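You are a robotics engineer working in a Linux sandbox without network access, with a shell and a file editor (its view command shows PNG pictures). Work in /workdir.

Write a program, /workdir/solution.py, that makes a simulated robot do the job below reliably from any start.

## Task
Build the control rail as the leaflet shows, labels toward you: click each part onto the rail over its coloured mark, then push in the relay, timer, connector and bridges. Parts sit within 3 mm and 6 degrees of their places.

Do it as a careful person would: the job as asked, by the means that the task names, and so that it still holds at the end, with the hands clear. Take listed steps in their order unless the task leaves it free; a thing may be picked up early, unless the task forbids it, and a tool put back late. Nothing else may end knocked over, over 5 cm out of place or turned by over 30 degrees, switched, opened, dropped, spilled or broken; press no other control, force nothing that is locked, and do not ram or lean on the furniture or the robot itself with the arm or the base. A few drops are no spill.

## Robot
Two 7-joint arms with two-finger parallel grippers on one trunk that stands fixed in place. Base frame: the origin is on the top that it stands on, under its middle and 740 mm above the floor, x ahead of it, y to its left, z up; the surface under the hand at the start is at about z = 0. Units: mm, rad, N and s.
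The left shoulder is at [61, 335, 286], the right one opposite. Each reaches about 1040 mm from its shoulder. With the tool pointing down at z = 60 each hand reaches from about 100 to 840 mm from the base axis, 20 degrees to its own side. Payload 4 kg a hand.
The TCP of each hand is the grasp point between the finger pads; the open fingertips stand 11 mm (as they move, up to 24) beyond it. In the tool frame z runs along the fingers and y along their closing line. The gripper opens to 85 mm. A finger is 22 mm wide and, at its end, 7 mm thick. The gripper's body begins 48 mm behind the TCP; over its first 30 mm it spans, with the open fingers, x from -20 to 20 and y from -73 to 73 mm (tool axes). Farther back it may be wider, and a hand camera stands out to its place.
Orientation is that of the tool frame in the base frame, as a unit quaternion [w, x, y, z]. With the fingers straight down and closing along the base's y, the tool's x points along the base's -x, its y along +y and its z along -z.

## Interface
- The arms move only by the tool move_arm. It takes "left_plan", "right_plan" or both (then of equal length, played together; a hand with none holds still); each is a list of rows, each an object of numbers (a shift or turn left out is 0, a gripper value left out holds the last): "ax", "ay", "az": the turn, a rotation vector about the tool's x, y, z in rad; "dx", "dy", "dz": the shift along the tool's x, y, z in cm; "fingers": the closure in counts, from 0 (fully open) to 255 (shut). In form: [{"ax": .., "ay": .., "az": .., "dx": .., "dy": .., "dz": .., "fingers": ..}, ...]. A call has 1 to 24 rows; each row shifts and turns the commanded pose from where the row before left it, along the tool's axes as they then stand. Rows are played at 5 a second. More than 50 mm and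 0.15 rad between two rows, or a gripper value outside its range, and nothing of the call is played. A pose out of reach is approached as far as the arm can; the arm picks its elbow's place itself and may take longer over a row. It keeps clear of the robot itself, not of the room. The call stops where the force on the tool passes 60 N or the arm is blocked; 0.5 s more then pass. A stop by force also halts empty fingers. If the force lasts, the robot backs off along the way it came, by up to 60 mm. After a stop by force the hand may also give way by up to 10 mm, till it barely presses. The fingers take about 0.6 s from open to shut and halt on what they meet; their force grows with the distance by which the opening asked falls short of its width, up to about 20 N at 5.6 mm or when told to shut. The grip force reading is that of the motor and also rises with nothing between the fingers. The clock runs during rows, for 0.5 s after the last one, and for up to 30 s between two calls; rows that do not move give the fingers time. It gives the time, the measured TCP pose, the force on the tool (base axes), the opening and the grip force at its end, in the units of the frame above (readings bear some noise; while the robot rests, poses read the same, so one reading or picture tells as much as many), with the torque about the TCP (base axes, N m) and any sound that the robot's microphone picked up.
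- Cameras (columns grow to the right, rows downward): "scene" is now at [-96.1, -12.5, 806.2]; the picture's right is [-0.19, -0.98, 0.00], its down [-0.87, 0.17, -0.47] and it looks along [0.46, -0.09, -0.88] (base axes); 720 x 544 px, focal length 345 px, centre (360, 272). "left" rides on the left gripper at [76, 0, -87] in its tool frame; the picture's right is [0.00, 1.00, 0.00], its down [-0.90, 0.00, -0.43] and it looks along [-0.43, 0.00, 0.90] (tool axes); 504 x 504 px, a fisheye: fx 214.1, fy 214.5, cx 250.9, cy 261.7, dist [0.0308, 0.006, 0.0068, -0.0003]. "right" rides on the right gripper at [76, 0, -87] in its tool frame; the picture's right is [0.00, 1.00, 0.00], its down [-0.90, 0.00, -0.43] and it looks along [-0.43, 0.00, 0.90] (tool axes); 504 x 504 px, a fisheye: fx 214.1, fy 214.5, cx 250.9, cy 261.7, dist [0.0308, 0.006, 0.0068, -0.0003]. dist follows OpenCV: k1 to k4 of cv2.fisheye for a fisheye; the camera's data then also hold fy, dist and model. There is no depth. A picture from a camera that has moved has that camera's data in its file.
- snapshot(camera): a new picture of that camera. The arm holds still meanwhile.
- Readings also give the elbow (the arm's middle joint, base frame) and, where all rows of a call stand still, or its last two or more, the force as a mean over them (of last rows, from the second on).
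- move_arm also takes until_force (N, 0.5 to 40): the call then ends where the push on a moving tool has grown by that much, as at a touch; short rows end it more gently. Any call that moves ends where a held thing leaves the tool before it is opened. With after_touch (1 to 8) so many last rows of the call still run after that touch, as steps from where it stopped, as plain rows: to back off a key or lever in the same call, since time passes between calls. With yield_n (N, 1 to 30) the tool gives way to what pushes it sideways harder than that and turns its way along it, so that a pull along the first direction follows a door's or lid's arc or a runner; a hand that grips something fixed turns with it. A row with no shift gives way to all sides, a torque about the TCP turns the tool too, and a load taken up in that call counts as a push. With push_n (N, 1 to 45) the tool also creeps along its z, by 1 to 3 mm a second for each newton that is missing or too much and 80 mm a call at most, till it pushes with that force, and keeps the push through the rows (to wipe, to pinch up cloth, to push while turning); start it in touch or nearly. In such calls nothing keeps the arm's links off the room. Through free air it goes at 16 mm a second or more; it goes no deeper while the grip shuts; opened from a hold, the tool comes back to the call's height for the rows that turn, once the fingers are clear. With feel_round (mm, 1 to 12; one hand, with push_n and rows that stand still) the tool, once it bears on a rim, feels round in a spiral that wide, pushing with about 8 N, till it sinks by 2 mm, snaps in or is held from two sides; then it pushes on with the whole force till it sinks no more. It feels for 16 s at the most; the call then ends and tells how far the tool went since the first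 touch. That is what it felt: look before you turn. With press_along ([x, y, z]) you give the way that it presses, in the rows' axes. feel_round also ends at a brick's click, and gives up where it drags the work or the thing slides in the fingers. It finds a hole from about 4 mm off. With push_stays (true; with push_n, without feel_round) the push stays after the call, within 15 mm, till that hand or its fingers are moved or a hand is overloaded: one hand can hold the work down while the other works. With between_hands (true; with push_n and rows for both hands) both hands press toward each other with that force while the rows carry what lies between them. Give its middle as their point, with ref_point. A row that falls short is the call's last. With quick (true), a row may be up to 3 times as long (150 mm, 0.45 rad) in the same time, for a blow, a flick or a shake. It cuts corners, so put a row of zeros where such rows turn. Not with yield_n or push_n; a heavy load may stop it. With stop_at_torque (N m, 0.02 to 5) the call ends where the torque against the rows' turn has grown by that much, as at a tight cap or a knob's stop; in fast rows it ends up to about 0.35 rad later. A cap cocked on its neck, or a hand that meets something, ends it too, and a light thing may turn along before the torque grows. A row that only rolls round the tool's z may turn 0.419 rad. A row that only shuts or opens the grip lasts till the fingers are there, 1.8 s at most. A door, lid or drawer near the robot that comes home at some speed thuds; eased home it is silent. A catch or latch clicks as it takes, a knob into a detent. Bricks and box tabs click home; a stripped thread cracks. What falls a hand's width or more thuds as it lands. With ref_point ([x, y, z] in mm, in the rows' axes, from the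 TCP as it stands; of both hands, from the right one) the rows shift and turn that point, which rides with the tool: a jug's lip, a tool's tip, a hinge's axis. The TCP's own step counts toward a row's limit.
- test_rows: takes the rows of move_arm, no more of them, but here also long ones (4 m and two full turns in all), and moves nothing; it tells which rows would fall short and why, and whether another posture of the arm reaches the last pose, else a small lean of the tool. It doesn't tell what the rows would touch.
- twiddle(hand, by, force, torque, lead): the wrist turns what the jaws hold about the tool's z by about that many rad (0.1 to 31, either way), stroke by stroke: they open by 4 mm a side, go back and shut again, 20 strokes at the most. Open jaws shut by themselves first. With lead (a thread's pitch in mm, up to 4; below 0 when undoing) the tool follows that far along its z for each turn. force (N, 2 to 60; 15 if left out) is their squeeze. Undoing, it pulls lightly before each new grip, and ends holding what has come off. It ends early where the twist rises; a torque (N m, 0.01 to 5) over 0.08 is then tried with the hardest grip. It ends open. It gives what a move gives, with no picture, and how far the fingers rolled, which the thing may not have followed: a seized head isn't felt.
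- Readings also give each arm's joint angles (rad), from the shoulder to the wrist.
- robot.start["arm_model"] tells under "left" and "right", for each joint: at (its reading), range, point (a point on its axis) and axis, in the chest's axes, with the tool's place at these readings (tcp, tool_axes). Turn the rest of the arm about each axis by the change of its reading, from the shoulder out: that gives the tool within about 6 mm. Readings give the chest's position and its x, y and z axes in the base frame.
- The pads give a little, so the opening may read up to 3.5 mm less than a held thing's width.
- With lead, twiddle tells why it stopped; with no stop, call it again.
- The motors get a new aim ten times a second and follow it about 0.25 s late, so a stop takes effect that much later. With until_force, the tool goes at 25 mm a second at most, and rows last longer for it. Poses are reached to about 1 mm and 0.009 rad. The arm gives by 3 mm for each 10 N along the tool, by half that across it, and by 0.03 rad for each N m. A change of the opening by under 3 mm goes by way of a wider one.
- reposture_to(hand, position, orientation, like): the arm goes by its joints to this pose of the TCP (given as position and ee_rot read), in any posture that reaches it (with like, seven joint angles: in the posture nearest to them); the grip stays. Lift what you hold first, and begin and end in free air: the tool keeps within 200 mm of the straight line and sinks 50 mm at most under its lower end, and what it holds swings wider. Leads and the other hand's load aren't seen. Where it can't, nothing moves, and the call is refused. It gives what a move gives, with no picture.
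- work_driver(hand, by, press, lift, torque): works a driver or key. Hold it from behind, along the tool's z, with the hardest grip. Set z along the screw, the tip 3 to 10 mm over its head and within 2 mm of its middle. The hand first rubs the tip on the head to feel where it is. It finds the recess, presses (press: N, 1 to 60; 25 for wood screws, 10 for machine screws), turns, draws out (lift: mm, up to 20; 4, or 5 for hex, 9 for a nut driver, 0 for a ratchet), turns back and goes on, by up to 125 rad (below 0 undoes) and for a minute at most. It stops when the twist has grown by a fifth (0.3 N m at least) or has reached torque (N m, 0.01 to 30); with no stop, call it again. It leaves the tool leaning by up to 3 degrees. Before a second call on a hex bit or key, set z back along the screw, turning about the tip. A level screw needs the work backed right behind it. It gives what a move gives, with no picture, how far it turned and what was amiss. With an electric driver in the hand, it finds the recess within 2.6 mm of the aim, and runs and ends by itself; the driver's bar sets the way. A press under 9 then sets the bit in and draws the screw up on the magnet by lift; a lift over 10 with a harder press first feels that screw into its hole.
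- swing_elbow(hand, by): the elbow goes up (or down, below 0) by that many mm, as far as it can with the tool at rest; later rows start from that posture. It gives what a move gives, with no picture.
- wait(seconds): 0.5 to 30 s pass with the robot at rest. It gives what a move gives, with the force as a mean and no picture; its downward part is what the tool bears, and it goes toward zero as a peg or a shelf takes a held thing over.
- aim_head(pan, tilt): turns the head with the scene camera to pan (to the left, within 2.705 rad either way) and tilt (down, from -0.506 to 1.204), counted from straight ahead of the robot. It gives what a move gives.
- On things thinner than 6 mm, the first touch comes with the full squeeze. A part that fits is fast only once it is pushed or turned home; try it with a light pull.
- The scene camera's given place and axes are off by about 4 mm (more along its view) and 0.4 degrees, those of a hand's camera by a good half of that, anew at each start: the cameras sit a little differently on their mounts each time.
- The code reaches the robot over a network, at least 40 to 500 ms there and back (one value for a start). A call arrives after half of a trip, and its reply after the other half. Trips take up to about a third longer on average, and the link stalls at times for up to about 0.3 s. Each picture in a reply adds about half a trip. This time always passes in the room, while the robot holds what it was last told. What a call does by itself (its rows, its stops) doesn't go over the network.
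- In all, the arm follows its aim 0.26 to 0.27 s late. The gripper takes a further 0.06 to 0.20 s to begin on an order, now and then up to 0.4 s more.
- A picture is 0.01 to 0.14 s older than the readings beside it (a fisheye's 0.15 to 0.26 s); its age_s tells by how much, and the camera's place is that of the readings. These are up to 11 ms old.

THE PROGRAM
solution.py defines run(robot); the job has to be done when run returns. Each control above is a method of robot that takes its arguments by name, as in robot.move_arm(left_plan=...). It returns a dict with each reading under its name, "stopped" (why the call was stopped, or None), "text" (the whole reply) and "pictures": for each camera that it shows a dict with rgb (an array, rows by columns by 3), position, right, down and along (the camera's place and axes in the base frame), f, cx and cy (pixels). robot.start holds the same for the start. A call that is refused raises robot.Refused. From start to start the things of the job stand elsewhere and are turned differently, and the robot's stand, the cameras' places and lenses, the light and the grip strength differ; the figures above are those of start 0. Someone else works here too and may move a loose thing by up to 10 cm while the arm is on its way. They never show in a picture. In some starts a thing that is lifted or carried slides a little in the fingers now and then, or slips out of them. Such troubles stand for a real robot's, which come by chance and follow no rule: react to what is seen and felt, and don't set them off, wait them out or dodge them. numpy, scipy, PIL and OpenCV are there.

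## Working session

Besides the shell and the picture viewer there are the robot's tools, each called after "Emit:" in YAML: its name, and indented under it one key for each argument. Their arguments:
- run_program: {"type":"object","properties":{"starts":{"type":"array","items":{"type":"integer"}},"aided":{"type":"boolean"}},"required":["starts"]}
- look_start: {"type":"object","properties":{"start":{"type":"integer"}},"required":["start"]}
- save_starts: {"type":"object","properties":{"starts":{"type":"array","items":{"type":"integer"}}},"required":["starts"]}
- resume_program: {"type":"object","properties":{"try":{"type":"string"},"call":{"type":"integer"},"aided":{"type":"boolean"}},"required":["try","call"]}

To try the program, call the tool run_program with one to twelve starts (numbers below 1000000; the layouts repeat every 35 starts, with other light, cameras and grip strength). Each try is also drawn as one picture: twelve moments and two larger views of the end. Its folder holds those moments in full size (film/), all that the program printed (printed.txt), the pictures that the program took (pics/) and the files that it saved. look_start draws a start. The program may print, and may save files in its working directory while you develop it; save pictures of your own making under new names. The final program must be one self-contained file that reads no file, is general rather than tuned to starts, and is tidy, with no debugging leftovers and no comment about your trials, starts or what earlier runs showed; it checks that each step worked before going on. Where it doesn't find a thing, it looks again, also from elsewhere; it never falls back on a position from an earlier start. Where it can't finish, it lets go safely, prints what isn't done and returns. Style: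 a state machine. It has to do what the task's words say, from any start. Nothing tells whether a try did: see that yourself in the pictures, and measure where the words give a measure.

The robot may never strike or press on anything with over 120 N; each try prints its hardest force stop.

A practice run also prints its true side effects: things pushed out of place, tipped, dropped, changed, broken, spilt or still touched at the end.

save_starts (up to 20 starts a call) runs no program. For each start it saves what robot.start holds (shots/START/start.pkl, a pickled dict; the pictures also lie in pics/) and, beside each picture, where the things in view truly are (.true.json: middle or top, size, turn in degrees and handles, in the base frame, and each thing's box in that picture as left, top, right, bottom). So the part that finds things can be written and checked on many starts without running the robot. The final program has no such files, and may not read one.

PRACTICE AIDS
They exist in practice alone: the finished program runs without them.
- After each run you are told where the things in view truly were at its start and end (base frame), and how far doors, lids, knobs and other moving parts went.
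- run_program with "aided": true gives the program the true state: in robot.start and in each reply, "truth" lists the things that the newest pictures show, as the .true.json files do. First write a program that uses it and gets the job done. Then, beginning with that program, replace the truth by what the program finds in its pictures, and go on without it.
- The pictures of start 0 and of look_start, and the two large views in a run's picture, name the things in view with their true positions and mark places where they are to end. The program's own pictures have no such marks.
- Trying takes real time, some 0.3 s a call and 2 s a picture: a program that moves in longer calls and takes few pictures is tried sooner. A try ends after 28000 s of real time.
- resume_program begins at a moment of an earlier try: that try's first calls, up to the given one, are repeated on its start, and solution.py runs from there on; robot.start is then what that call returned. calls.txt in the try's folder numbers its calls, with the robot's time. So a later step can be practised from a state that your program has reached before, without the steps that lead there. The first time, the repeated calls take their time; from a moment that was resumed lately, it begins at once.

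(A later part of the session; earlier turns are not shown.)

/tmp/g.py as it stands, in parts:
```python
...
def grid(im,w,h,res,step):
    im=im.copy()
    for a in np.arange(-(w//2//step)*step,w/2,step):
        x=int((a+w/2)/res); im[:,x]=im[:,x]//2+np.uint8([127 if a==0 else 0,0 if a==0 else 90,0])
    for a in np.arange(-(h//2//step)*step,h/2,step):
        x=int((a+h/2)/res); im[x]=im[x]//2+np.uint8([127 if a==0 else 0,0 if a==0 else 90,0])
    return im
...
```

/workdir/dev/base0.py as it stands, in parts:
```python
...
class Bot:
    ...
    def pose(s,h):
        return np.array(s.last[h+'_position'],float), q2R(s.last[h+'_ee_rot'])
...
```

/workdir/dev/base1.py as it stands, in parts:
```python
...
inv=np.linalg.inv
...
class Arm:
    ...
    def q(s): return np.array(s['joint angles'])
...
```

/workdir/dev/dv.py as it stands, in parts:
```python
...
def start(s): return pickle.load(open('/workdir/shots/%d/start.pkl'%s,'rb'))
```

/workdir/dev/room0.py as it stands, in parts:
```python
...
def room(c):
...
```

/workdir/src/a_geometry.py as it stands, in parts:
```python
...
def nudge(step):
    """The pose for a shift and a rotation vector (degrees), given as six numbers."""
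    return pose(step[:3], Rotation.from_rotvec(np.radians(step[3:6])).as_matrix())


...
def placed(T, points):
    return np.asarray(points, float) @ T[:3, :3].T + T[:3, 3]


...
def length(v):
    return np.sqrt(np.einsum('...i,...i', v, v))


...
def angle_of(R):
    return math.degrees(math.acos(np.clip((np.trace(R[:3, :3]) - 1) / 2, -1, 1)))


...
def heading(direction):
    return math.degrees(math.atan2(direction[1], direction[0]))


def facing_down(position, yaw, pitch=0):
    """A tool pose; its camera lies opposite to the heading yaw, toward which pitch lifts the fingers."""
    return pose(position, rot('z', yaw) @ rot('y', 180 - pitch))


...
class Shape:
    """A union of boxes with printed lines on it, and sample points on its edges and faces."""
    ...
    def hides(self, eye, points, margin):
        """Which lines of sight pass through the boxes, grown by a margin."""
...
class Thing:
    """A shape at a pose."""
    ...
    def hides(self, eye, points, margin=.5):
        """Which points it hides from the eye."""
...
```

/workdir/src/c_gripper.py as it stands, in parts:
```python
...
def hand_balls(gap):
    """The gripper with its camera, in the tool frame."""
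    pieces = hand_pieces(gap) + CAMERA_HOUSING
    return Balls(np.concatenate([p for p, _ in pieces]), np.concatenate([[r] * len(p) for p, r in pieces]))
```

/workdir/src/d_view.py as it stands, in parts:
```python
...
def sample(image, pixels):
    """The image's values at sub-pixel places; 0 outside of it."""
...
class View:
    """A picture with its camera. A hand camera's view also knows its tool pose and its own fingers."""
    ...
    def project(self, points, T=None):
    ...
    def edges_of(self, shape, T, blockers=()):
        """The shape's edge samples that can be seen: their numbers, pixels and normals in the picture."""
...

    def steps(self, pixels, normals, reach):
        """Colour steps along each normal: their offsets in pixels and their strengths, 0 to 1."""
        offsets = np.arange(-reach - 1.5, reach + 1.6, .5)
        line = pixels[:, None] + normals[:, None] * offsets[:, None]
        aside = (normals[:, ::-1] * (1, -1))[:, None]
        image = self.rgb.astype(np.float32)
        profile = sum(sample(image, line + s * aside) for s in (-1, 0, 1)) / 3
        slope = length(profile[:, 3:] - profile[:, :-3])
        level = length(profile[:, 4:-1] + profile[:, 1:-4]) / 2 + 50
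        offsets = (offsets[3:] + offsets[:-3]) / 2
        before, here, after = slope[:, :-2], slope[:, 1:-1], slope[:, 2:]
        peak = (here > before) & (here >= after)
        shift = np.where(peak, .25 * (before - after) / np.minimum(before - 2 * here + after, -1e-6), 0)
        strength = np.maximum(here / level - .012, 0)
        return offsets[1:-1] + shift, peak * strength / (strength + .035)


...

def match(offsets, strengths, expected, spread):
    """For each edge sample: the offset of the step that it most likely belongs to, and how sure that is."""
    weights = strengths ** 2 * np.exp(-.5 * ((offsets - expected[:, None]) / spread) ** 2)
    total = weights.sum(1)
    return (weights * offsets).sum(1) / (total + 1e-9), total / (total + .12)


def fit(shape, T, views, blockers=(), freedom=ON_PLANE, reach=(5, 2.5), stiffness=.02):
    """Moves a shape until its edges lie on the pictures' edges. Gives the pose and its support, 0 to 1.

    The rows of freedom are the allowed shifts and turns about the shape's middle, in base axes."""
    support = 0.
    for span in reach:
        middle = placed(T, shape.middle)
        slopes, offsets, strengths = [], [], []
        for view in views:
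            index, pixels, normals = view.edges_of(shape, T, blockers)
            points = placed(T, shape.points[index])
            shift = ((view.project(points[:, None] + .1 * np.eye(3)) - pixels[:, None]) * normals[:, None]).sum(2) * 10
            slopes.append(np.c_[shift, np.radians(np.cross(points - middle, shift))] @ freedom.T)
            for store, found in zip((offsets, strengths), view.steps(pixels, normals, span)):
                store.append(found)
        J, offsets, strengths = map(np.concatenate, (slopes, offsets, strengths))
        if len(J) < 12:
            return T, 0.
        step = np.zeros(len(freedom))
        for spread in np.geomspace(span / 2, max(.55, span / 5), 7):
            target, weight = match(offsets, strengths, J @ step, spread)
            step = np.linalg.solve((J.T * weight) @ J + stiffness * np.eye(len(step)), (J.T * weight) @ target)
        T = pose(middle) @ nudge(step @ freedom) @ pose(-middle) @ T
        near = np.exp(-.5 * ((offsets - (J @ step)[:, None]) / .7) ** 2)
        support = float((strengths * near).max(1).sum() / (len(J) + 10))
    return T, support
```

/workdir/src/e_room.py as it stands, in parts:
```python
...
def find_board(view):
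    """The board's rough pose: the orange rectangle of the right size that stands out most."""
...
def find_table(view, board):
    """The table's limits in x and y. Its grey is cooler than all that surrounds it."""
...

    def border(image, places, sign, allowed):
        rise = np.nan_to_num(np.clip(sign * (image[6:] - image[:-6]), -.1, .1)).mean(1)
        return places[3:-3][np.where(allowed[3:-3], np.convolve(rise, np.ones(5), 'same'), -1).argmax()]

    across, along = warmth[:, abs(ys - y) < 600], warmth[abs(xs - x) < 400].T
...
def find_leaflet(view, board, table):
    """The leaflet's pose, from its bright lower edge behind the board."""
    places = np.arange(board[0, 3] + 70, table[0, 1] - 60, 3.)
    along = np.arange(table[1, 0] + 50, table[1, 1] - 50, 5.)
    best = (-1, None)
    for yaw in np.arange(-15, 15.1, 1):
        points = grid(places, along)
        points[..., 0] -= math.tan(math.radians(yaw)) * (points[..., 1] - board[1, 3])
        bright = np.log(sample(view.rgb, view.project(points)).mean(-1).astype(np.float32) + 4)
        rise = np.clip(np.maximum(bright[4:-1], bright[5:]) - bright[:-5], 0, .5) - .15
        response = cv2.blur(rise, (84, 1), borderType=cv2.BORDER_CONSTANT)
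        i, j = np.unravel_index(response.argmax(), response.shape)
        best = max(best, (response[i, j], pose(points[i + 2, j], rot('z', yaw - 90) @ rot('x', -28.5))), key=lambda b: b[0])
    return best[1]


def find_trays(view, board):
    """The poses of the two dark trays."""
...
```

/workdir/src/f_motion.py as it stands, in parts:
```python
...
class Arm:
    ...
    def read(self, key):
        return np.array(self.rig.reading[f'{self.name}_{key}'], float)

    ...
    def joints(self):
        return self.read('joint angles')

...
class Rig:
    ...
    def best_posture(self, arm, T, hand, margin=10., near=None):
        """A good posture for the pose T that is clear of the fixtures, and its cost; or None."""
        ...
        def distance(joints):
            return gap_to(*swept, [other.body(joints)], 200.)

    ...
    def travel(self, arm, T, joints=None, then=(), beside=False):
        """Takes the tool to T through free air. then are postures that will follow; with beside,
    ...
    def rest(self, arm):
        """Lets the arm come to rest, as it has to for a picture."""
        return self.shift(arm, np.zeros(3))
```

View /workdir/v/a.png

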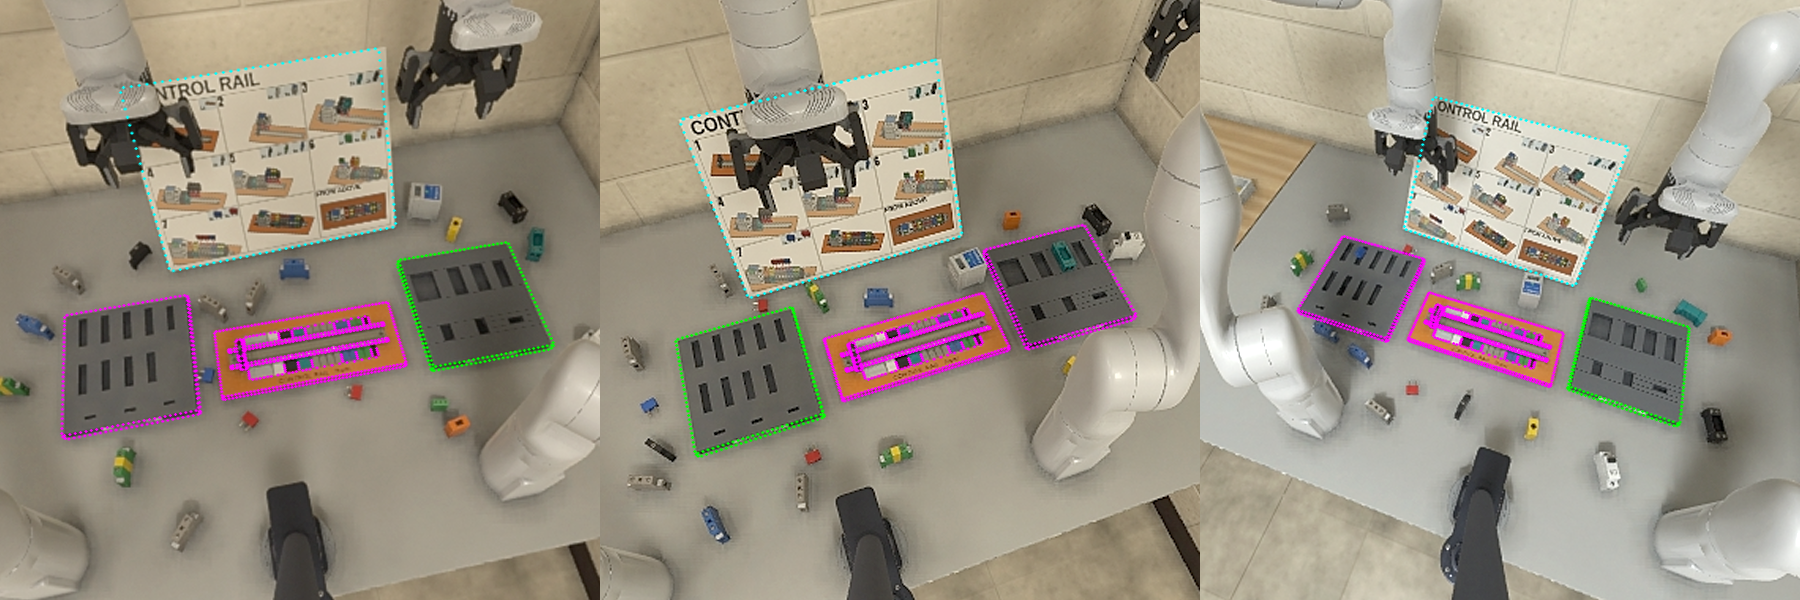

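```bash
cd /workdir/src && python3 - <<'E'
s=open('e_room.py').read()
s=s.replace("""
    def border(image, places, sign, allowed):
        rise = np.nan_to_num(np.clip(sign * (image[6:] - image[:-6]), -.1, .1)).mean(1)
""","""    warmth -= np.nanmedian(warmth[abs(xs - x + 150) < 250][:, abs(ys - y) < 450])

    def border(image, places, sign, allowed):
        outer, inner = (image[6:], image[:-6])[::sign]
        rise = np.nan_to_num(np.clip(outer - inner, -.1, .1) * np.clip(2 - inner / .07, 0, 1)).mean(1)
""")
s=s.replace("rot('x', -28.5)","rot('x', -32)")
s+='''

def room_bodies(table, leaflet):
    """The walls behind and beside the table, and the leaflet with its stand."""
    (x0, x1), (y0, y1) = table
    walls = Shape([box((x1 - 5, x1 + 300), (y0 - 300, y1 + 600), -100, 2000),
                   box((x0 - 600, x1), (y0 - 300, y0 + 5), -100, 2000)], step=0)
    return [Thing(walls), Thing(Shape([box(426, (-2, 150), -80, 305)], step=0), leaflet)]


def calibrate(views, board):
    """Finds how a hand's camera sits on its mount, from views of the board. Gives that and the board's pose."""
    mount = np.eye(4)
    for span in (9, 6, 4, 2.5, 2):
        slopes, offsets, strengths = [], [], []
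        for view in views:
            view.pose = view.given @ mount
            index, pixels, normals = view.edges_of(BOARD, board)
            points = placed(board, BOARD.points[index])
            shift = view.gradients(points, pixels, normals)
            R = view.pose[:3, :3]
            slopes.append(np.c_[-shift @ R, -np.radians(np.cross(points - view.eye, shift)) @ R,
                                shift[:, :2], np.radians(np.cross(points - board[:3, 3], shift))[:, 2]])
            for store, found in zip((offsets, strengths), view.steps(pixels, normals, span)):
                store.append(found)
        step, support = solve(*map(np.concatenate, (slopes, offsets, strengths)), span, np.repeat([.3, 3, .01], 3))
        mount = mount @ nudge(step[:6])
        board = pose(board[:3, 3] + (*step[6:8], 0), rot('z', step[8]) @ board[:3, :3])
    return mount, board, support
'''
open('e_room.py','w').write(s)
s=open('d_view.py').read()
s=s.replace("""    def steps(self, pixels""","""    def gradients(self, points, pixels, normals):
        \"\"\"How far each point's image moves along its normal when the point moves 1 mm in x, y and z.\"\"\"
        return ((self.project(points[:, None] + .1 * np.eye(3)) - pixels[:, None]) * normals[:, None]).sum(2) * 10

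    def steps(self, pixels""")
a=s.index("def match("); b=s.index("def fit(")
s=s[:a]+'''def solve(J, offsets, strengths, span, stiffness):
    """The step that moves the edge samples (by J, in pixels) onto colour steps, and their support."""
    step = np.zeros(J.shape[1])
    for spread in np.geomspace(span / 2, max(.55, span / 5), 7):
        weights = strengths ** 2 * np.exp(-.5 * ((offsets - (J @ step)[:, None]) / spread) ** 2)
        total = weights.sum(1)
        weighted = J.T * (total / (total + .12))
        step = np.linalg.solve(weighted @ J + stiffness * np.eye(len(step)),
                               weighted @ ((weights * offsets).sum(1) / (total + 1e-9)))
    near = np.exp(-.5 * ((offsets - (J @ step)[:, None]) / .7) ** 2)
    return step, float((strengths * near).max(1).sum() / (len(J) + 10))


'''+s[b:]
s=s.replace("shift = ((view.project(points[:, None] + .1 * np.eye(3)) - pixels[:, None]) * normals[:, None]).sum(2) * 10","shift = view.gradients(points, pixels, normals)")
a=s.index("        J, offsets, strengths = map"); 
s=s[:a]+'''        if sum(map(len, slopes)) < 12:
            return T, 0.
        step, support = solve(*map(np.concatenate, (slopes, offsets, strengths)), span, stiffness)
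        T = pose(middle) @ nudge(step @ freedom) @ pose(-middle) @ T
    return T, support
'''
open('d_view.py','w').write(s)
E
cat > ../dev/sv1.py <<'E'

import pickle, os, time
def save(v,name):
    pickle.dump(dict(rgb=v.rgb,given=v.given,pose=v.pose,focal=v.focal,centre=v.centre,lens=v.lens,tool=v.tool,gap=v.gap,arm=v.arm.name,other=v.bodies[-1].centres,other_r=v.bodies[-1].radii,truth=TRUTH[0]),open(name+'.pkl','wb'))
TRUTH=[None]
def viewpoints(rig, sample_view, cells, seen, wanted=2, height=195., least=4):
    """Tool poses from which the cells are seen often enough, chosen greedily."""
    seen = seen.copy()
    camera = inv(sample_view.tool) @ sample_view.given
    blockers = rig.room[1:] + MAST + [arm.column for arm in rig.arms]
    options = []
    lo, hi = cells.min(0), cells.max(0)
    for eye in grid(np.arange(lo[0] - 40, hi[0] + 90, 90), np.arange(lo[1] - 40, hi[1] + 90, 90), height - CAMERA[2]).reshape(-1, 3):
        near = np.flatnonzero(length(cells - eye) < 1.4 * eye[2])
        for body in blockers:
            near = near[~body.hides(eye, cells[near])]
        for arm, turn in itertools.product(rig.arms, (90, 180, 270)):
            yaw = heading(eye - arm.shoulder) + turn
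            T = facing_down(eye, yaw) @ pose(-CAMERA)
            if len(near) and 200 < length((T[:3, 3] - arm.shoulder)[:2]) < 680:
                covered = near[sample(sample_view.free, sample_view.project(cells[near], T @ camera)) > 0]
                options.append((arm, T, covered, (1 if turn == 180 else .85) * (1 if eye[1] * arm.shoulder[1] > 0 else .85)))
    chosen = []
    while options:
        gains = [weight * np.maximum(wanted - seen[covered], 0).sum() for _, _, covered, weight in options]
        if max(gains) < least:
            break
        arm, T, covered, _ = options.pop(int(np.argmax(gains)))
        if rig.best_posture(arm, T, hand_balls(85), 25):
            seen[covered] += 1
            chosen.append((arm, T))
            options = [o for o in options if length((o[1] @ camera - T @ camera)[:3, 3]) > 50]
    return chosen, seen
def run(robot):
    rig=Rig(robot); t0=time.process_time()
    snap=robot.snapshot
    class Rb:
        def __getattr__(s,k): return getattr(robot,k)
        def snapshot(s,**k):
            r=snap(**k); TRUTH[0]=r.get('truth'); return r
    rig.robot=Rb()
    v=View(robot.start['pictures']['scene']); B,_=fit(BOARD,find_board(v),[v]); tb=find_table(v,B); L=find_leaflet(v,B,tb); tr=find_trays(v,B)
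    rig.room=room_bodies(tb,L); views=[]; out=dict(table=tb,leaflet=L,trays=tr)
    def go(arm,T):
        t=rig.reading['time']
        try: rig.travel(arm,T); rig.rest(arm)
        except Setback as e: print('SETBACK',e); return
        v=rig.look(arm); views.append(v); print(arm.name,T[:3,3].round(),'dt %.1f'%(rig.reading['time']-t),(arm.tool-T)[:3,3].round(1),arm.joints.round(2),file=log); return v
    log=open('log.txt','w')
    cells=grid(np.arange(-90,tb[0,1]-30,35),np.arange(tb[1,0]+60,tb[1,1]-30,35),15).reshape(-1,3)
    cells=cells[length(cells-B[:3,3])<600]
    for b in rig.room+MAST+[a.column for a in rig.arms]: cells=cells[b.distance(cells)>5]
    plan=None
    for arm in rig.arms:
        vs=[]; az=heading(B[:3,3]-arm.shoulder)
        for turn in sorted((90,180,270),reverse=bool(arm.joints[6]*arm.signs[6]<0)):
            v=go(arm,facing_down(B[:3,3]+[0,0,112],az+turn)@pose([-45,0,0]))
            if v: vs.append(v)
        arm.mount,B,s=calibrate(vs,B); print(arm.name,'mount',arm.mount[:3,3].round(2),'%.2f'%angle_of(arm.mount),B[:2,3].round(2),'%.2f %.2f'%(heading(B[:3,1]),s))
        if plan is None:
            plan,seen=viewpoints(rig,vs[0],cells,np.zeros(len(cells))); print(len(plan),'views; seen',np.bincount(np.minimum(seen,3).astype(int)))
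        mine=[T for a,T in plan if a is arm]
        while mine:
            c=[abs(rig.best_posture(arm,T,hand_balls(85))[0]-arm.joints).max() for T in mine]; go(arm,mine.pop(int(np.argmin(c))))
        out['mount_'+arm.name]=arm.mount
    out['board']=B; pickle.dump(out,open('room.pkl','wb'))
    for i,v in enumerate(views): v.pose=v.given@v.arm.mount; TRUTH[0]=v.truth; save(v,'v%02d'%i)
    print('time',rig.reading['time'],'cpu',time.process_time()-t0)
_look=Rig.look
def look(s,arm):
    v=_look(s,arm); v.truth=TRUTH[0]; return v
Rig.look=look
E
cd ../dev; cat > fake.py <<'E'
class FakeRobot:
    """kinematics-only stand-in, to test the planners offline"""
    class Refused(Exception): pass
    def __init__(s,n):
        s.start=start(n); s.r={k:v for k,v in s.start.items() if k!='pictures'}; s.n=0
    def reposture_to(s,hand,position,orientation,like):
        s.r=dict(s.r); s.r['time']+=abs(np.array(like)-s.r[hand+'_joint angles']).max()/.33+1
        s.r[hand+'_position']=position; s.r[hand+'_ee_rot']=orientation; s.r[hand+'_joint angles']=like; return s.r
    def move_arm(s,**k): s.r=dict(s.r); s.r['time']+=.7; return s.r
    def snapshot(s,camera):
        p=dict(s.start['pictures'][camera]); q=lambda r:pose(r[camera+'_position'],Rotation.from_quat(np.roll(r[camera+'_ee_rot'],-1)).as_matrix())
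        D=q(s.r)@inv(q(s.start)); p['position']=placed(D,p['position'])
        for k in('right','down','along'): p[k]=D[:3,:3]@p[k]
        return {'pictures':{camera:p}}
E
mkdir -p /tmp/w; cd /tmp/w; cat > /tmp/a.py <<'E'
exec(open('/workdir/dev/dv.py').read()); exec(open('/workdir/dev/fake.py').read()); exec(open('/workdir/dev/sv1.py').read())
calibrate=lambda v,B:(np.eye(4),B,0)
for s in range(35):
    v=View(start(s)['pictures']['scene']); B=find_board(v); print((find_table(v,B)-B[:2,3:])[0,1].round(),end=' ')
for s in (0,30,2,8): run(FakeRobot(s))
print(open('log.txt').read())
E
python3 /tmp/a.py
```

```text
431.0 425.0 695.0 434.0 431.0 464.0 695.0 431.0 431.0 431.0 431.0 722.0 437.0 431.0 434.0 431.0 719.0 425.0 422.0 428.0 431.0 425.0 710.0 431.0 434.0 431.0 428.0 434.0 428.0 425.0 428.0 464.0 713.0 425.0 431.0 left mount [0. 0. 0.] 0.00 [315.92 -70.04] 0.36 0.00
17 views; seen [  2   7 196 440]
right mount [0. 0. 0.] 0.00 [315.92 -70.04] 0.36 0.00
time 150.68394142695254 cpu 2.733325650000001
SETBACK the left arm cannot reach [217. 201. 112.]
left mount [0. 0. 0.] 0.00 [251.75 172.1 ] 0.09 0.00
17 views; seen [ 13   5 117 465]
right mount [0. 0. 0.] 0.00 [251.75 172.1 ] 0.09 0.00
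time 115.77011603547514 cpu 2.087997757
left mount [0. 0. 0.] 0.00 [205.86  31.38] -0.39 0.00
19 views; seen [  9  25 209 409]
right mount [0. 0. 0.] 0.00 [205.86  31.38] -0.39 0.00
time 174.33757617693834 cpu 3.647080575999997
left mount [0. 0. 0.] 0.00 [ 315.82 -168.26] 0.45 0.00
18 views; seen [ 13   4 100 539]
right mount [0. 0. 0.] 0.00 [ 315.82 -168.26] 0.45 0.00
time 130.0989377505457 cpu 2.460103242999999
left [ 356. -148.  112.] dt 3.5 [0. 0. 0.] [ 1.02  0.77  0.    1.35 -0.    1.02  1.65]
left [ 295. -128.  112.] dt 6.7 [0. 0. 0.] [ 1.1   0.68  0.    1.54 -0.    0.92  0.  ]
left [ 276. -189.  112.] dt 6.7 [0. 0. 0.] [ 1.18  0.77  0.    1.35 -0.    1.02 -1.65]
left [519. 160. 195.] dt 6.7 [0. 0. 0.] [ 0.35  0.52  0.    1.53 -0.    1.09  0.  ]
left [436.  85. 195.] dt 2.4 [0. 0. 0.] [ 0.58  0.44  0.    1.67 -0.    1.03  0.  ]
left [431. 165. 195.] dt 2.2 [0. 0. 0.] [ 0.42  0.35  0.    1.81 -0.    0.98  0.  ]
left [424. 317. 195.] dt 2.9 [0. 0. 0.] [ 0.04  0.27  0.    1.94 -0.    0.93  0.  ]
left [259. 180. 195.] dt 3.5 [0. 0. 0.] [ 0.65  0.02  0.    2.25 -0.    0.87  0.  ]
left [ -58. -251.  195.] dt 8.1 [0. 0. 0.] [ 1.73  0.76 -0.09  1.09  0.07  1.3   1.66]
left [126.  41. 195.] dt 7.3 [0. 0. 0.] [ 1.35  0.13  0.    2.13 -0.    0.89  1.83]
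left [210. 162. 195.] dt 3.2 [0. 0. 0.] [ 0.84 -0.04 -0.    2.31 -0.    0.87  1.92]
right [ 292. -130.  112.] dt 5.1 [0. 0. 0.] [ 0.71  0.32 -0.    2.24  0.    0.58 -1.72]
right [ 278. -192.  112.] dt 6.9 [0. 0. 0.] [ 0.56  0.24 -0.    2.38  0.    0.52 -0.  ]
right [ 340. -206.  112.] dt 6.9 [0. 0. 0.] [ 0.42  0.32 -0.    2.24  0.    0.58  1.72]
right [ 126. -132.  195.] dt 4.2 [0. 0. 0.] [ 1.25 -0.08  0.    2.34  0.    0.88  1.94]
right [ 522. -553.  195.] dt 8.6 [0. 0. 0.] [-0.45  0.57 -0.    1.44  0.    1.13 -0.  ]
right [ 515. -395.  195.] dt 2.6 [0. 0. 0.] [-0.14  0.46 -0.    1.63  0.    1.04 -0.  ]
right [ 429. -469.  195.] dt 2.4 [0. 0. 0.] [-0.36  0.33 -0.    1.85  0.    0.96 -0.  ]
right [ 256. -455.  195.] dt 3.0 [0. 0. 0.] [-0.57 -0.02  0.    2.29  0.    0.87 -0.  ]
right [ 249. -254.  195.] dt 4.6 [0. 0. 0.] [ 0.38 -0.09  0.    2.35  0.    0.88 -0.  ]
right [ 191. -111.  195.] dt 3.7 [0. 0. 0.] [ 1.03  0.03 -0.    2.24  0.    0.87 -0.  ]
right [129. 149. 195.] dt 7.3 [0. 0. 0.] [ 1.43  0.51 -0.    1.55  0.    1.08 -0.  ]
right [  52. -600.  195.] dt 13.9 [0. 0. 0.] [-1.6   0.07 -0.    2.2   0.    0.88 -0.  ]
right [  25. -535.  195.] dt 7.6 [0. 0. 0.] [-1.74 -0.08  0.    2.34  0.    0.88 -1.94]
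```

```bash
cd /workdir; ls; wc -l src/* dev/*; cat src/a_geometry.py src/b_parts.py
```

```text
dev
pics
runs
shots
solution.py
src
start0
tab.py
v
  208 src/a_geometry.py
   96 src/b_parts.py
   50 src/c_gripper.py
  129 src/d_view.py
  103 src/e_room.py
  300 src/f_motion.py
   59 dev/base0.py
   99 dev/base1.py
   82 dev/cal0.py
   30 dev/cal1.py
    1 dev/cams0.pkl
   50 dev/dims.py
   40 dev/dims2.py
   31 dev/dv.py
   19 dev/ex1.py
   26 dev/ex2.py
   35 dev/ex3.py
   23 dev/ex4.py
   79 dev/ex5.py
   14 dev/fake.py
   12 dev/kin0.py
   38 dev/room0.py
   72 dev/sv1.py
   54 dev/vt.py
 1650 total
"""Builds the control rail: finds the parts, clicks them onto the rail and plugs in the rest.

Lengths are in mm and angles in degrees, but for the joints (rad). A pose is a 4 x 4 matrix.
A part's own frame has its origin under its middle, x along the rail, y to its back and z up.
"""
import itertools
import math

import cv2
import numpy as np
from scipy.optimize import least_squares
from scipy.spatial.transform import Rotation

cv2.setNumThreads(1)
inv = np.linalg.inv
UP = np.array([0., 0., 1.])


# ------------------------------------------------------------------------------------ geometry

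def rot(axis, degrees):
    """Rotation matrices about the axis 'x', 'y' or 'z', for one angle or an array of them."""
    angle = np.radians(degrees)
    k = 'xyz'.index(axis)
    i, j = (k + 1) % 3, (k + 2) % 3
    R = np.zeros(np.shape(angle) + (3, 3))
    R[..., k, k] = 1
    R[..., i, i] = R[..., j, j] = np.cos(angle)
    R[..., j, i] = np.sin(angle)
    R[..., i, j] = -np.sin(angle)
    return R


def pose(position=(0, 0, 0), R=np.eye(3)):
    T = np.eye(4)
    T[:3, :3], T[:3, 3] = R, position
    return T


def nudge(step):
    """The pose for a shift and a rotation vector (degrees), given as six numbers."""
    return pose(step[:3], Rotation.from_rotvec(np.radians(step[3:6])).as_matrix())


def raised(T, height):
    return pose(UP * height) @ T


def placed(T, points):
    return np.asarray(points, float) @ T[:3, :3].T + T[:3, 3]


def local(T, points):
    return (np.asarray(points, float) - T[:3, 3]) @ T[:3, :3]


def length(v):
    return np.sqrt(np.einsum('...i,...i', v, v))


def unit(v):
    return v / (length(v)[..., None] + 1e-9)


def angle_of(R):
    return math.degrees(math.acos(np.clip((np.trace(R[:3, :3]) - 1) / 2, -1, 1)))


def lean_of(direction):
    """Angle between a unit vector and straight up."""
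    return math.degrees(math.acos(np.clip(direction[2], -1, 1)))


def heading(direction):
    return math.degrees(math.atan2(direction[1], direction[0]))


def facing_down(position, yaw, pitch=0):
    """A tool pose; its camera lies opposite to the heading yaw, toward which pitch lifts the fingers."""
    return pose(position, rot('z', yaw) @ rot('y', 180 - pitch))


def grid(xs, ys, z=0.):
    X, Y = np.meshgrid(xs, ys, indexing='ij')
    return np.stack([X, Y, np.full(X.shape, float(z))], -1)


def spaced(a, b, step):
    """Evenly spaced points between a and b, the ends left out."""
    a, b = np.asarray(a, float), np.asarray(b, float)
    n = max(1, round(float(np.linalg.norm(b - a)) / step))
    return a + np.multiply.outer((np.arange(n) + .5) / n, b - a)


def box(x, y, z0, z1):
    """A box from two heights and its extent in x and y: a width about 0, or a pair of limits."""
    x, y = [(-v / 2, v / 2) if np.isscalar(v) else v for v in (x, y)]
    return (x[0], y[0], z0), (x[1], y[1], z1)


def outline(x, y, z):
    """The four sides of a level rectangle."""
    (x0, y0, _), (x1, y1, _) = box(x, y, z, z)
    corners = [(x0, y0, z), (x1, y0, z), (x1, y1, z), (x0, y1, z)]
    return list(zip(corners, corners[1:] + corners[:1]))


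class Shape:
    """A union of boxes with printed lines on it, and sample points on its edges and faces."""

    def __init__(self, boxes, lines=(), step=3.):
        self.lo, self.hi = np.array(boxes, float).transpose(1, 0, 2)
        self.bounds = np.array([self.lo.min(0), self.hi.max(0)])
        self.middle, self.size = self.bounds.mean(0), np.ptp(self.bounds, axis=0)
        self.radius = float(length(self.size)) / 2
        self.corners = np.array([c for lo, hi in boxes for c in itertools.product(*zip(lo, hi))], float)
        if step:
            self._sample(lines, step)

    def _sample(self, lines, step):
        points, tangents, skin, normals = [], [], [], []
        for lo, hi in zip(self.lo, self.hi):
            for k in range(3):
                along, u, v = np.roll(np.eye(3), -k, 0)
                span = hi - lo
                around = .1 * np.array([u + v, u - v, v - u, -u - v])
                for i, j in itertools.product((0, 1), repeat=2):
                    a = lo + span * (i * u + j * v)
                    p = spaced(a, a + span * along, step)
                    p = p[(self.distance(p[:, None] + around) < 0).sum(1) % 2 == 1]
                    points += list(p)
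                    tangents += [along] * len(p)
                for i, normal in enumerate((-along, along)):
                    a = lo + span * along * i
                    p = spaced(a, a + span * u, 2 * step)[:, None] + spaced(0 * a, span * v, 2 * step)
                    p = p.reshape(-1, 3)
                    p = p[self.distance(p + .1 * normal) > 0]
                    skin += list(p)
                    normals += [normal] * len(p)
        for a, b in lines:
            p = spaced(a, b, step)
            points += list(p)
            tangents += [unit(np.subtract(b, a, dtype=float))] * len(p)
        self.points, self.tangents = np.array(points), np.array(tangents)
        self.skin, self.normals = np.array(skin), np.array(normals)

    def distance(self, points):
        """Signed distance of points, given in the shape's frame."""
        p = points[..., None, :]
        d = np.maximum(self.lo - p, p - self.hi)
        return (length(np.maximum(d, 0)) + np.minimum(d.max(-1), 0)).min(-1)

    def hides(self, eye, points, margin):
        """Which lines of sight pass through the boxes, grown by a margin."""
        d = 1 / (eye - points + 1e-7)[:, None]
        a = (self.lo - margin - points[:, None]) * d
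        b = (self.hi + margin - points[:, None]) * d
        enter, leave = np.minimum(a, b).max(-1), np.maximum(a, b).min(-1)
        return ((enter < leave) & (leave > 0) & (enter < 1)).any(1)


class Thing:
    """A shape at a pose."""

    def __init__(self, shape, T=np.eye(4)):
        self.shape, self.pose = shape, T

    @property
    def middle(self):
        return placed(self.pose, self.shape.middle)

    @property
    def corners(self):
        return placed(self.pose, self.shape.corners)

    def distance(self, points):
        return self.shape.distance(local(self.pose, points))

    def hides(self, eye, points, margin=.5):
        """Which points it hides from the eye."""
        hidden = np.zeros(len(points), bool)
        near = sight_distance(self.middle[None], eye, points)[:, 0] < self.shape.radius + margin
        if near.any():
            hidden[near] = self.shape.hides(local(self.pose, eye), local(self.pose, points[near]), margin)
        return hidden


class Balls:
    """A body made of spheres."""

    def __init__(self, centres, radii):
        self.centres = np.asarray(centres, float)
        self.radii = np.broadcast_to(np.asarray(radii, float), self.centres.shape[:-1])

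    def distance(self, points):
        squares = (points ** 2).sum(-1)[..., None] - 2 * points @ self.centres.T + (self.centres ** 2).sum(1)
        return (np.sqrt(np.maximum(squares, 0)) - self.radii).min(-1)

    def hides(self, eye, points, margin=4.):
        return (sight_distance(self.centres, eye, points) < self.radii + margin).any(1)


def sight_distance(centres, eye, points):
    """How near each line from a point to the eye comes to each centre."""
    rays, to = points - eye, centres - eye
    dots, squares = rays @ to.T, (rays ** 2).sum(1)[:, None] + 1e-9
    t = np.clip(dots / squares, 0, 1)
    return np.sqrt(np.maximum((to ** 2).sum(1) - 2 * t * dots + t * t * squares, 0))


# ------------------------------------------------------------------------------- the kit's parts

BOARD_TOP, RAIL_TOP, FOOT = 11.7, 19.4, 5.7
SEAT = RAIL_TOP - FOOT
TRAY_TOP, TRAY_FLOOR = 16., 4.


def footed(width, span, top):
    """A body on the two feet that reach round the rail."""
    return [box(width, span, FOOT, top), box(width, (18.6, span / 2), 0, FOOT), box(width, (-span / 2, -18.6), 0, FOOT)]


def pocketed(width, span, floor, top, x, y):
    """A footed body with a pocket, x wide, between the limits y."""
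    return footed(width, span, floor) + [
        box(width, (-span / 2, y[0]), floor, top), box(width, (y[1], span / 2), floor, top),
        box((-width / 2, -x / 2), y, floor, top), box((x / 2, width / 2), y, floor, top)]


class Kind:
    """A kind of part. holds are the boxes that may be gripped; to fit it, the first is gripped along axis."""

    def __init__(self, name, colour, boxes, holds, axis=1, lines=(), step=3., two_way=True):
        self.name, self.colour, self.axis, self.two_way = name, colour, axis, two_way
        self.shape = Shape(boxes, lines, step)
        self.holds = [np.array(h, float) for h in holds]


def socket(name, colour):
    return Kind(name, colour, pocketed(21.8, 55.8, 20, 27.8, 16.8, (-14.9, 14.9)), [box(22, 56, 2, 28)])


def terminal(name, colour, lines):
    return Kind(name, colour, footed(11.9, 51.8, 31) + [box(11.9, 36, 31, 45.8)],
                [box(12, 36, 31, 46), box(12, 52, 2, 31)], lines=lines)


def plug(name, colour, x, y, z, axis=1):
    return Kind(name, colour, [box(x - .7, y - .7, .1, z - .4)], [box(x, y, 0, z)], axis, step=2.)


def bridge(name, colour):
    pins = [box((x - 1.7, x + 1.7), 2.4, 1.5, 11.3) for x in (-6.2, 6.2)]
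    return Kind(name, colour, [box(22.3, 8.4, 11.3, 26.7)] + pins, [box(23, 9, 11, 27)], step=2.)


SUPPLY = Kind('power supply', 'white', pocketed(39.6, 55.9, 47, 55.9, 24.8, (-21.5, -10.6)), [box(40, 56, 6, 56)],
              lines=outline(34, (-4, 24), 55.9), step=4., two_way=False)
BREAKER = Kind('breaker', 'white', footed(17.8, 55.9, 39.6) + [box(17.8, 35.8, 39.6, 55.8),
                                                               box(13.4, (-13.9, -7.5), 55.8, 62.3)],
               [box(18, 36, 40, 56), box(18, 56, 2, 40)], step=3.5, two_way=False)
BLACK_SOCKET, TEAL_SOCKET = socket('black socket', 'black'), socket('teal socket', 'teal')
GREY = terminal('grey terminal', 'grey', outline(4.6, 4.6, 45.8))
BLUE = terminal('blue terminal', 'blue', outline(4.6, 4.6, 45.8))
GREEN = terminal('green terminal', 'green', [])
END_STOP = Kind('end stop', 'black', footed(9.7, 45.8, 21.2) + [box(9.7, 29.6, 21.2, 37.5)],
                [box(10, 30, 21, 38), box(10, 46, 2, 21)])
RELAY, TIMER = plug('relay', 'orange', 16, 29, 36), plug('timer', 'yellow', 16, 29, 36)
CONNECTOR = plug('connector', 'green', 24, 10, 26)
RED_BRIDGE, BLUE_BRIDGE = bridge('red bridge', 'red'), bridge('blue bridge', 'blue')
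BRIDGES = (RED_BRIDGE, BLUE_BRIDGE)

# The leaflet's steps: the rail's parts from the left, then each plug with its hosts and its seat in them.
ON_RAIL = [SUPPLY, BREAKER, BLACK_SOCKET, TEAL_SOCKET] + 4 * [GREY] + 2 * [BLUE] + 2 * [GREEN] + [END_STOP]
PLUGS = [(RELAY, (2,), (0, 0, 20)), (TIMER, (3,), (0, 0, 20)), (CONNECTOR, (0,), (0, -16.05, 47)),
         (RED_BRIDGE, (4, 5), (0, 0, 35)), (RED_BRIDGE, (6, 7), (0, 0, 35)), (BLUE_BRIDGE, (8, 9), (0, 0, 35))]
KIT = ON_RAIL + [kind for kind, _, _ in PLUGS]
KINDS = list(dict.fromkeys(KIT))
WIDTHS = np.array([np.ptp(kind.holds[0][:, 0]) for kind in ON_RAIL])
MARKS = np.cumsum(WIDTHS + .4) - (WIDTHS + .4) / 2 - (WIDTHS + .4).sum() / 2


def board_shape():
    """The board with its rail, its own end stop and its marks, about the middle of the marks."""
    lines = []
    borders = [-106.1, 106.1] + [MARKS[i] - WIDTHS[i] / 2 - .2 for i in (2, 3, 4, 8, 10, 12)]
    for s in (-1, 1):
        lines += [((u - w / 2 + 2, s * 39.45, BOARD_TOP), (u + w / 2 - 2, s * 39.45, BOARD_TOP))
                  for u, w in zip(MARKS, WIDTHS)]
        lines += [((u, s * y, BOARD_TOP), (u, s * (y + 4), BOARD_TOP)) for u in borders for y in (22, 26, 30, 34)]
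    rail = [box((-131.9, 126.9), y, RAIL_TOP - 1, RAIL_TOP) for y in ((12.5, 17.55), (-17.55, -12.5))]
    stop = [box((-116.8, -107.1), 45.6, RAIL_TOP, 34.8), box((-116.8, -107.1), 29.6, 34.8, 51)]
    return Shape([box((-152.4, 146.7), 119.55, 0, BOARD_TOP)] + rail + stop, lines, 6.)


BOARD = board_shape()
TRAY = Shape([box(206, 216, 0, TRAY_TOP)], step=8.)
SHEET = Shape([box(420, (0, 5), 0, 297)], step=12.)


class Part(Thing):
    def __init__(self, kind, T, score=0.):
        super().__init__(kind.shape, T)
        self.kind, self.score = kind, score
```

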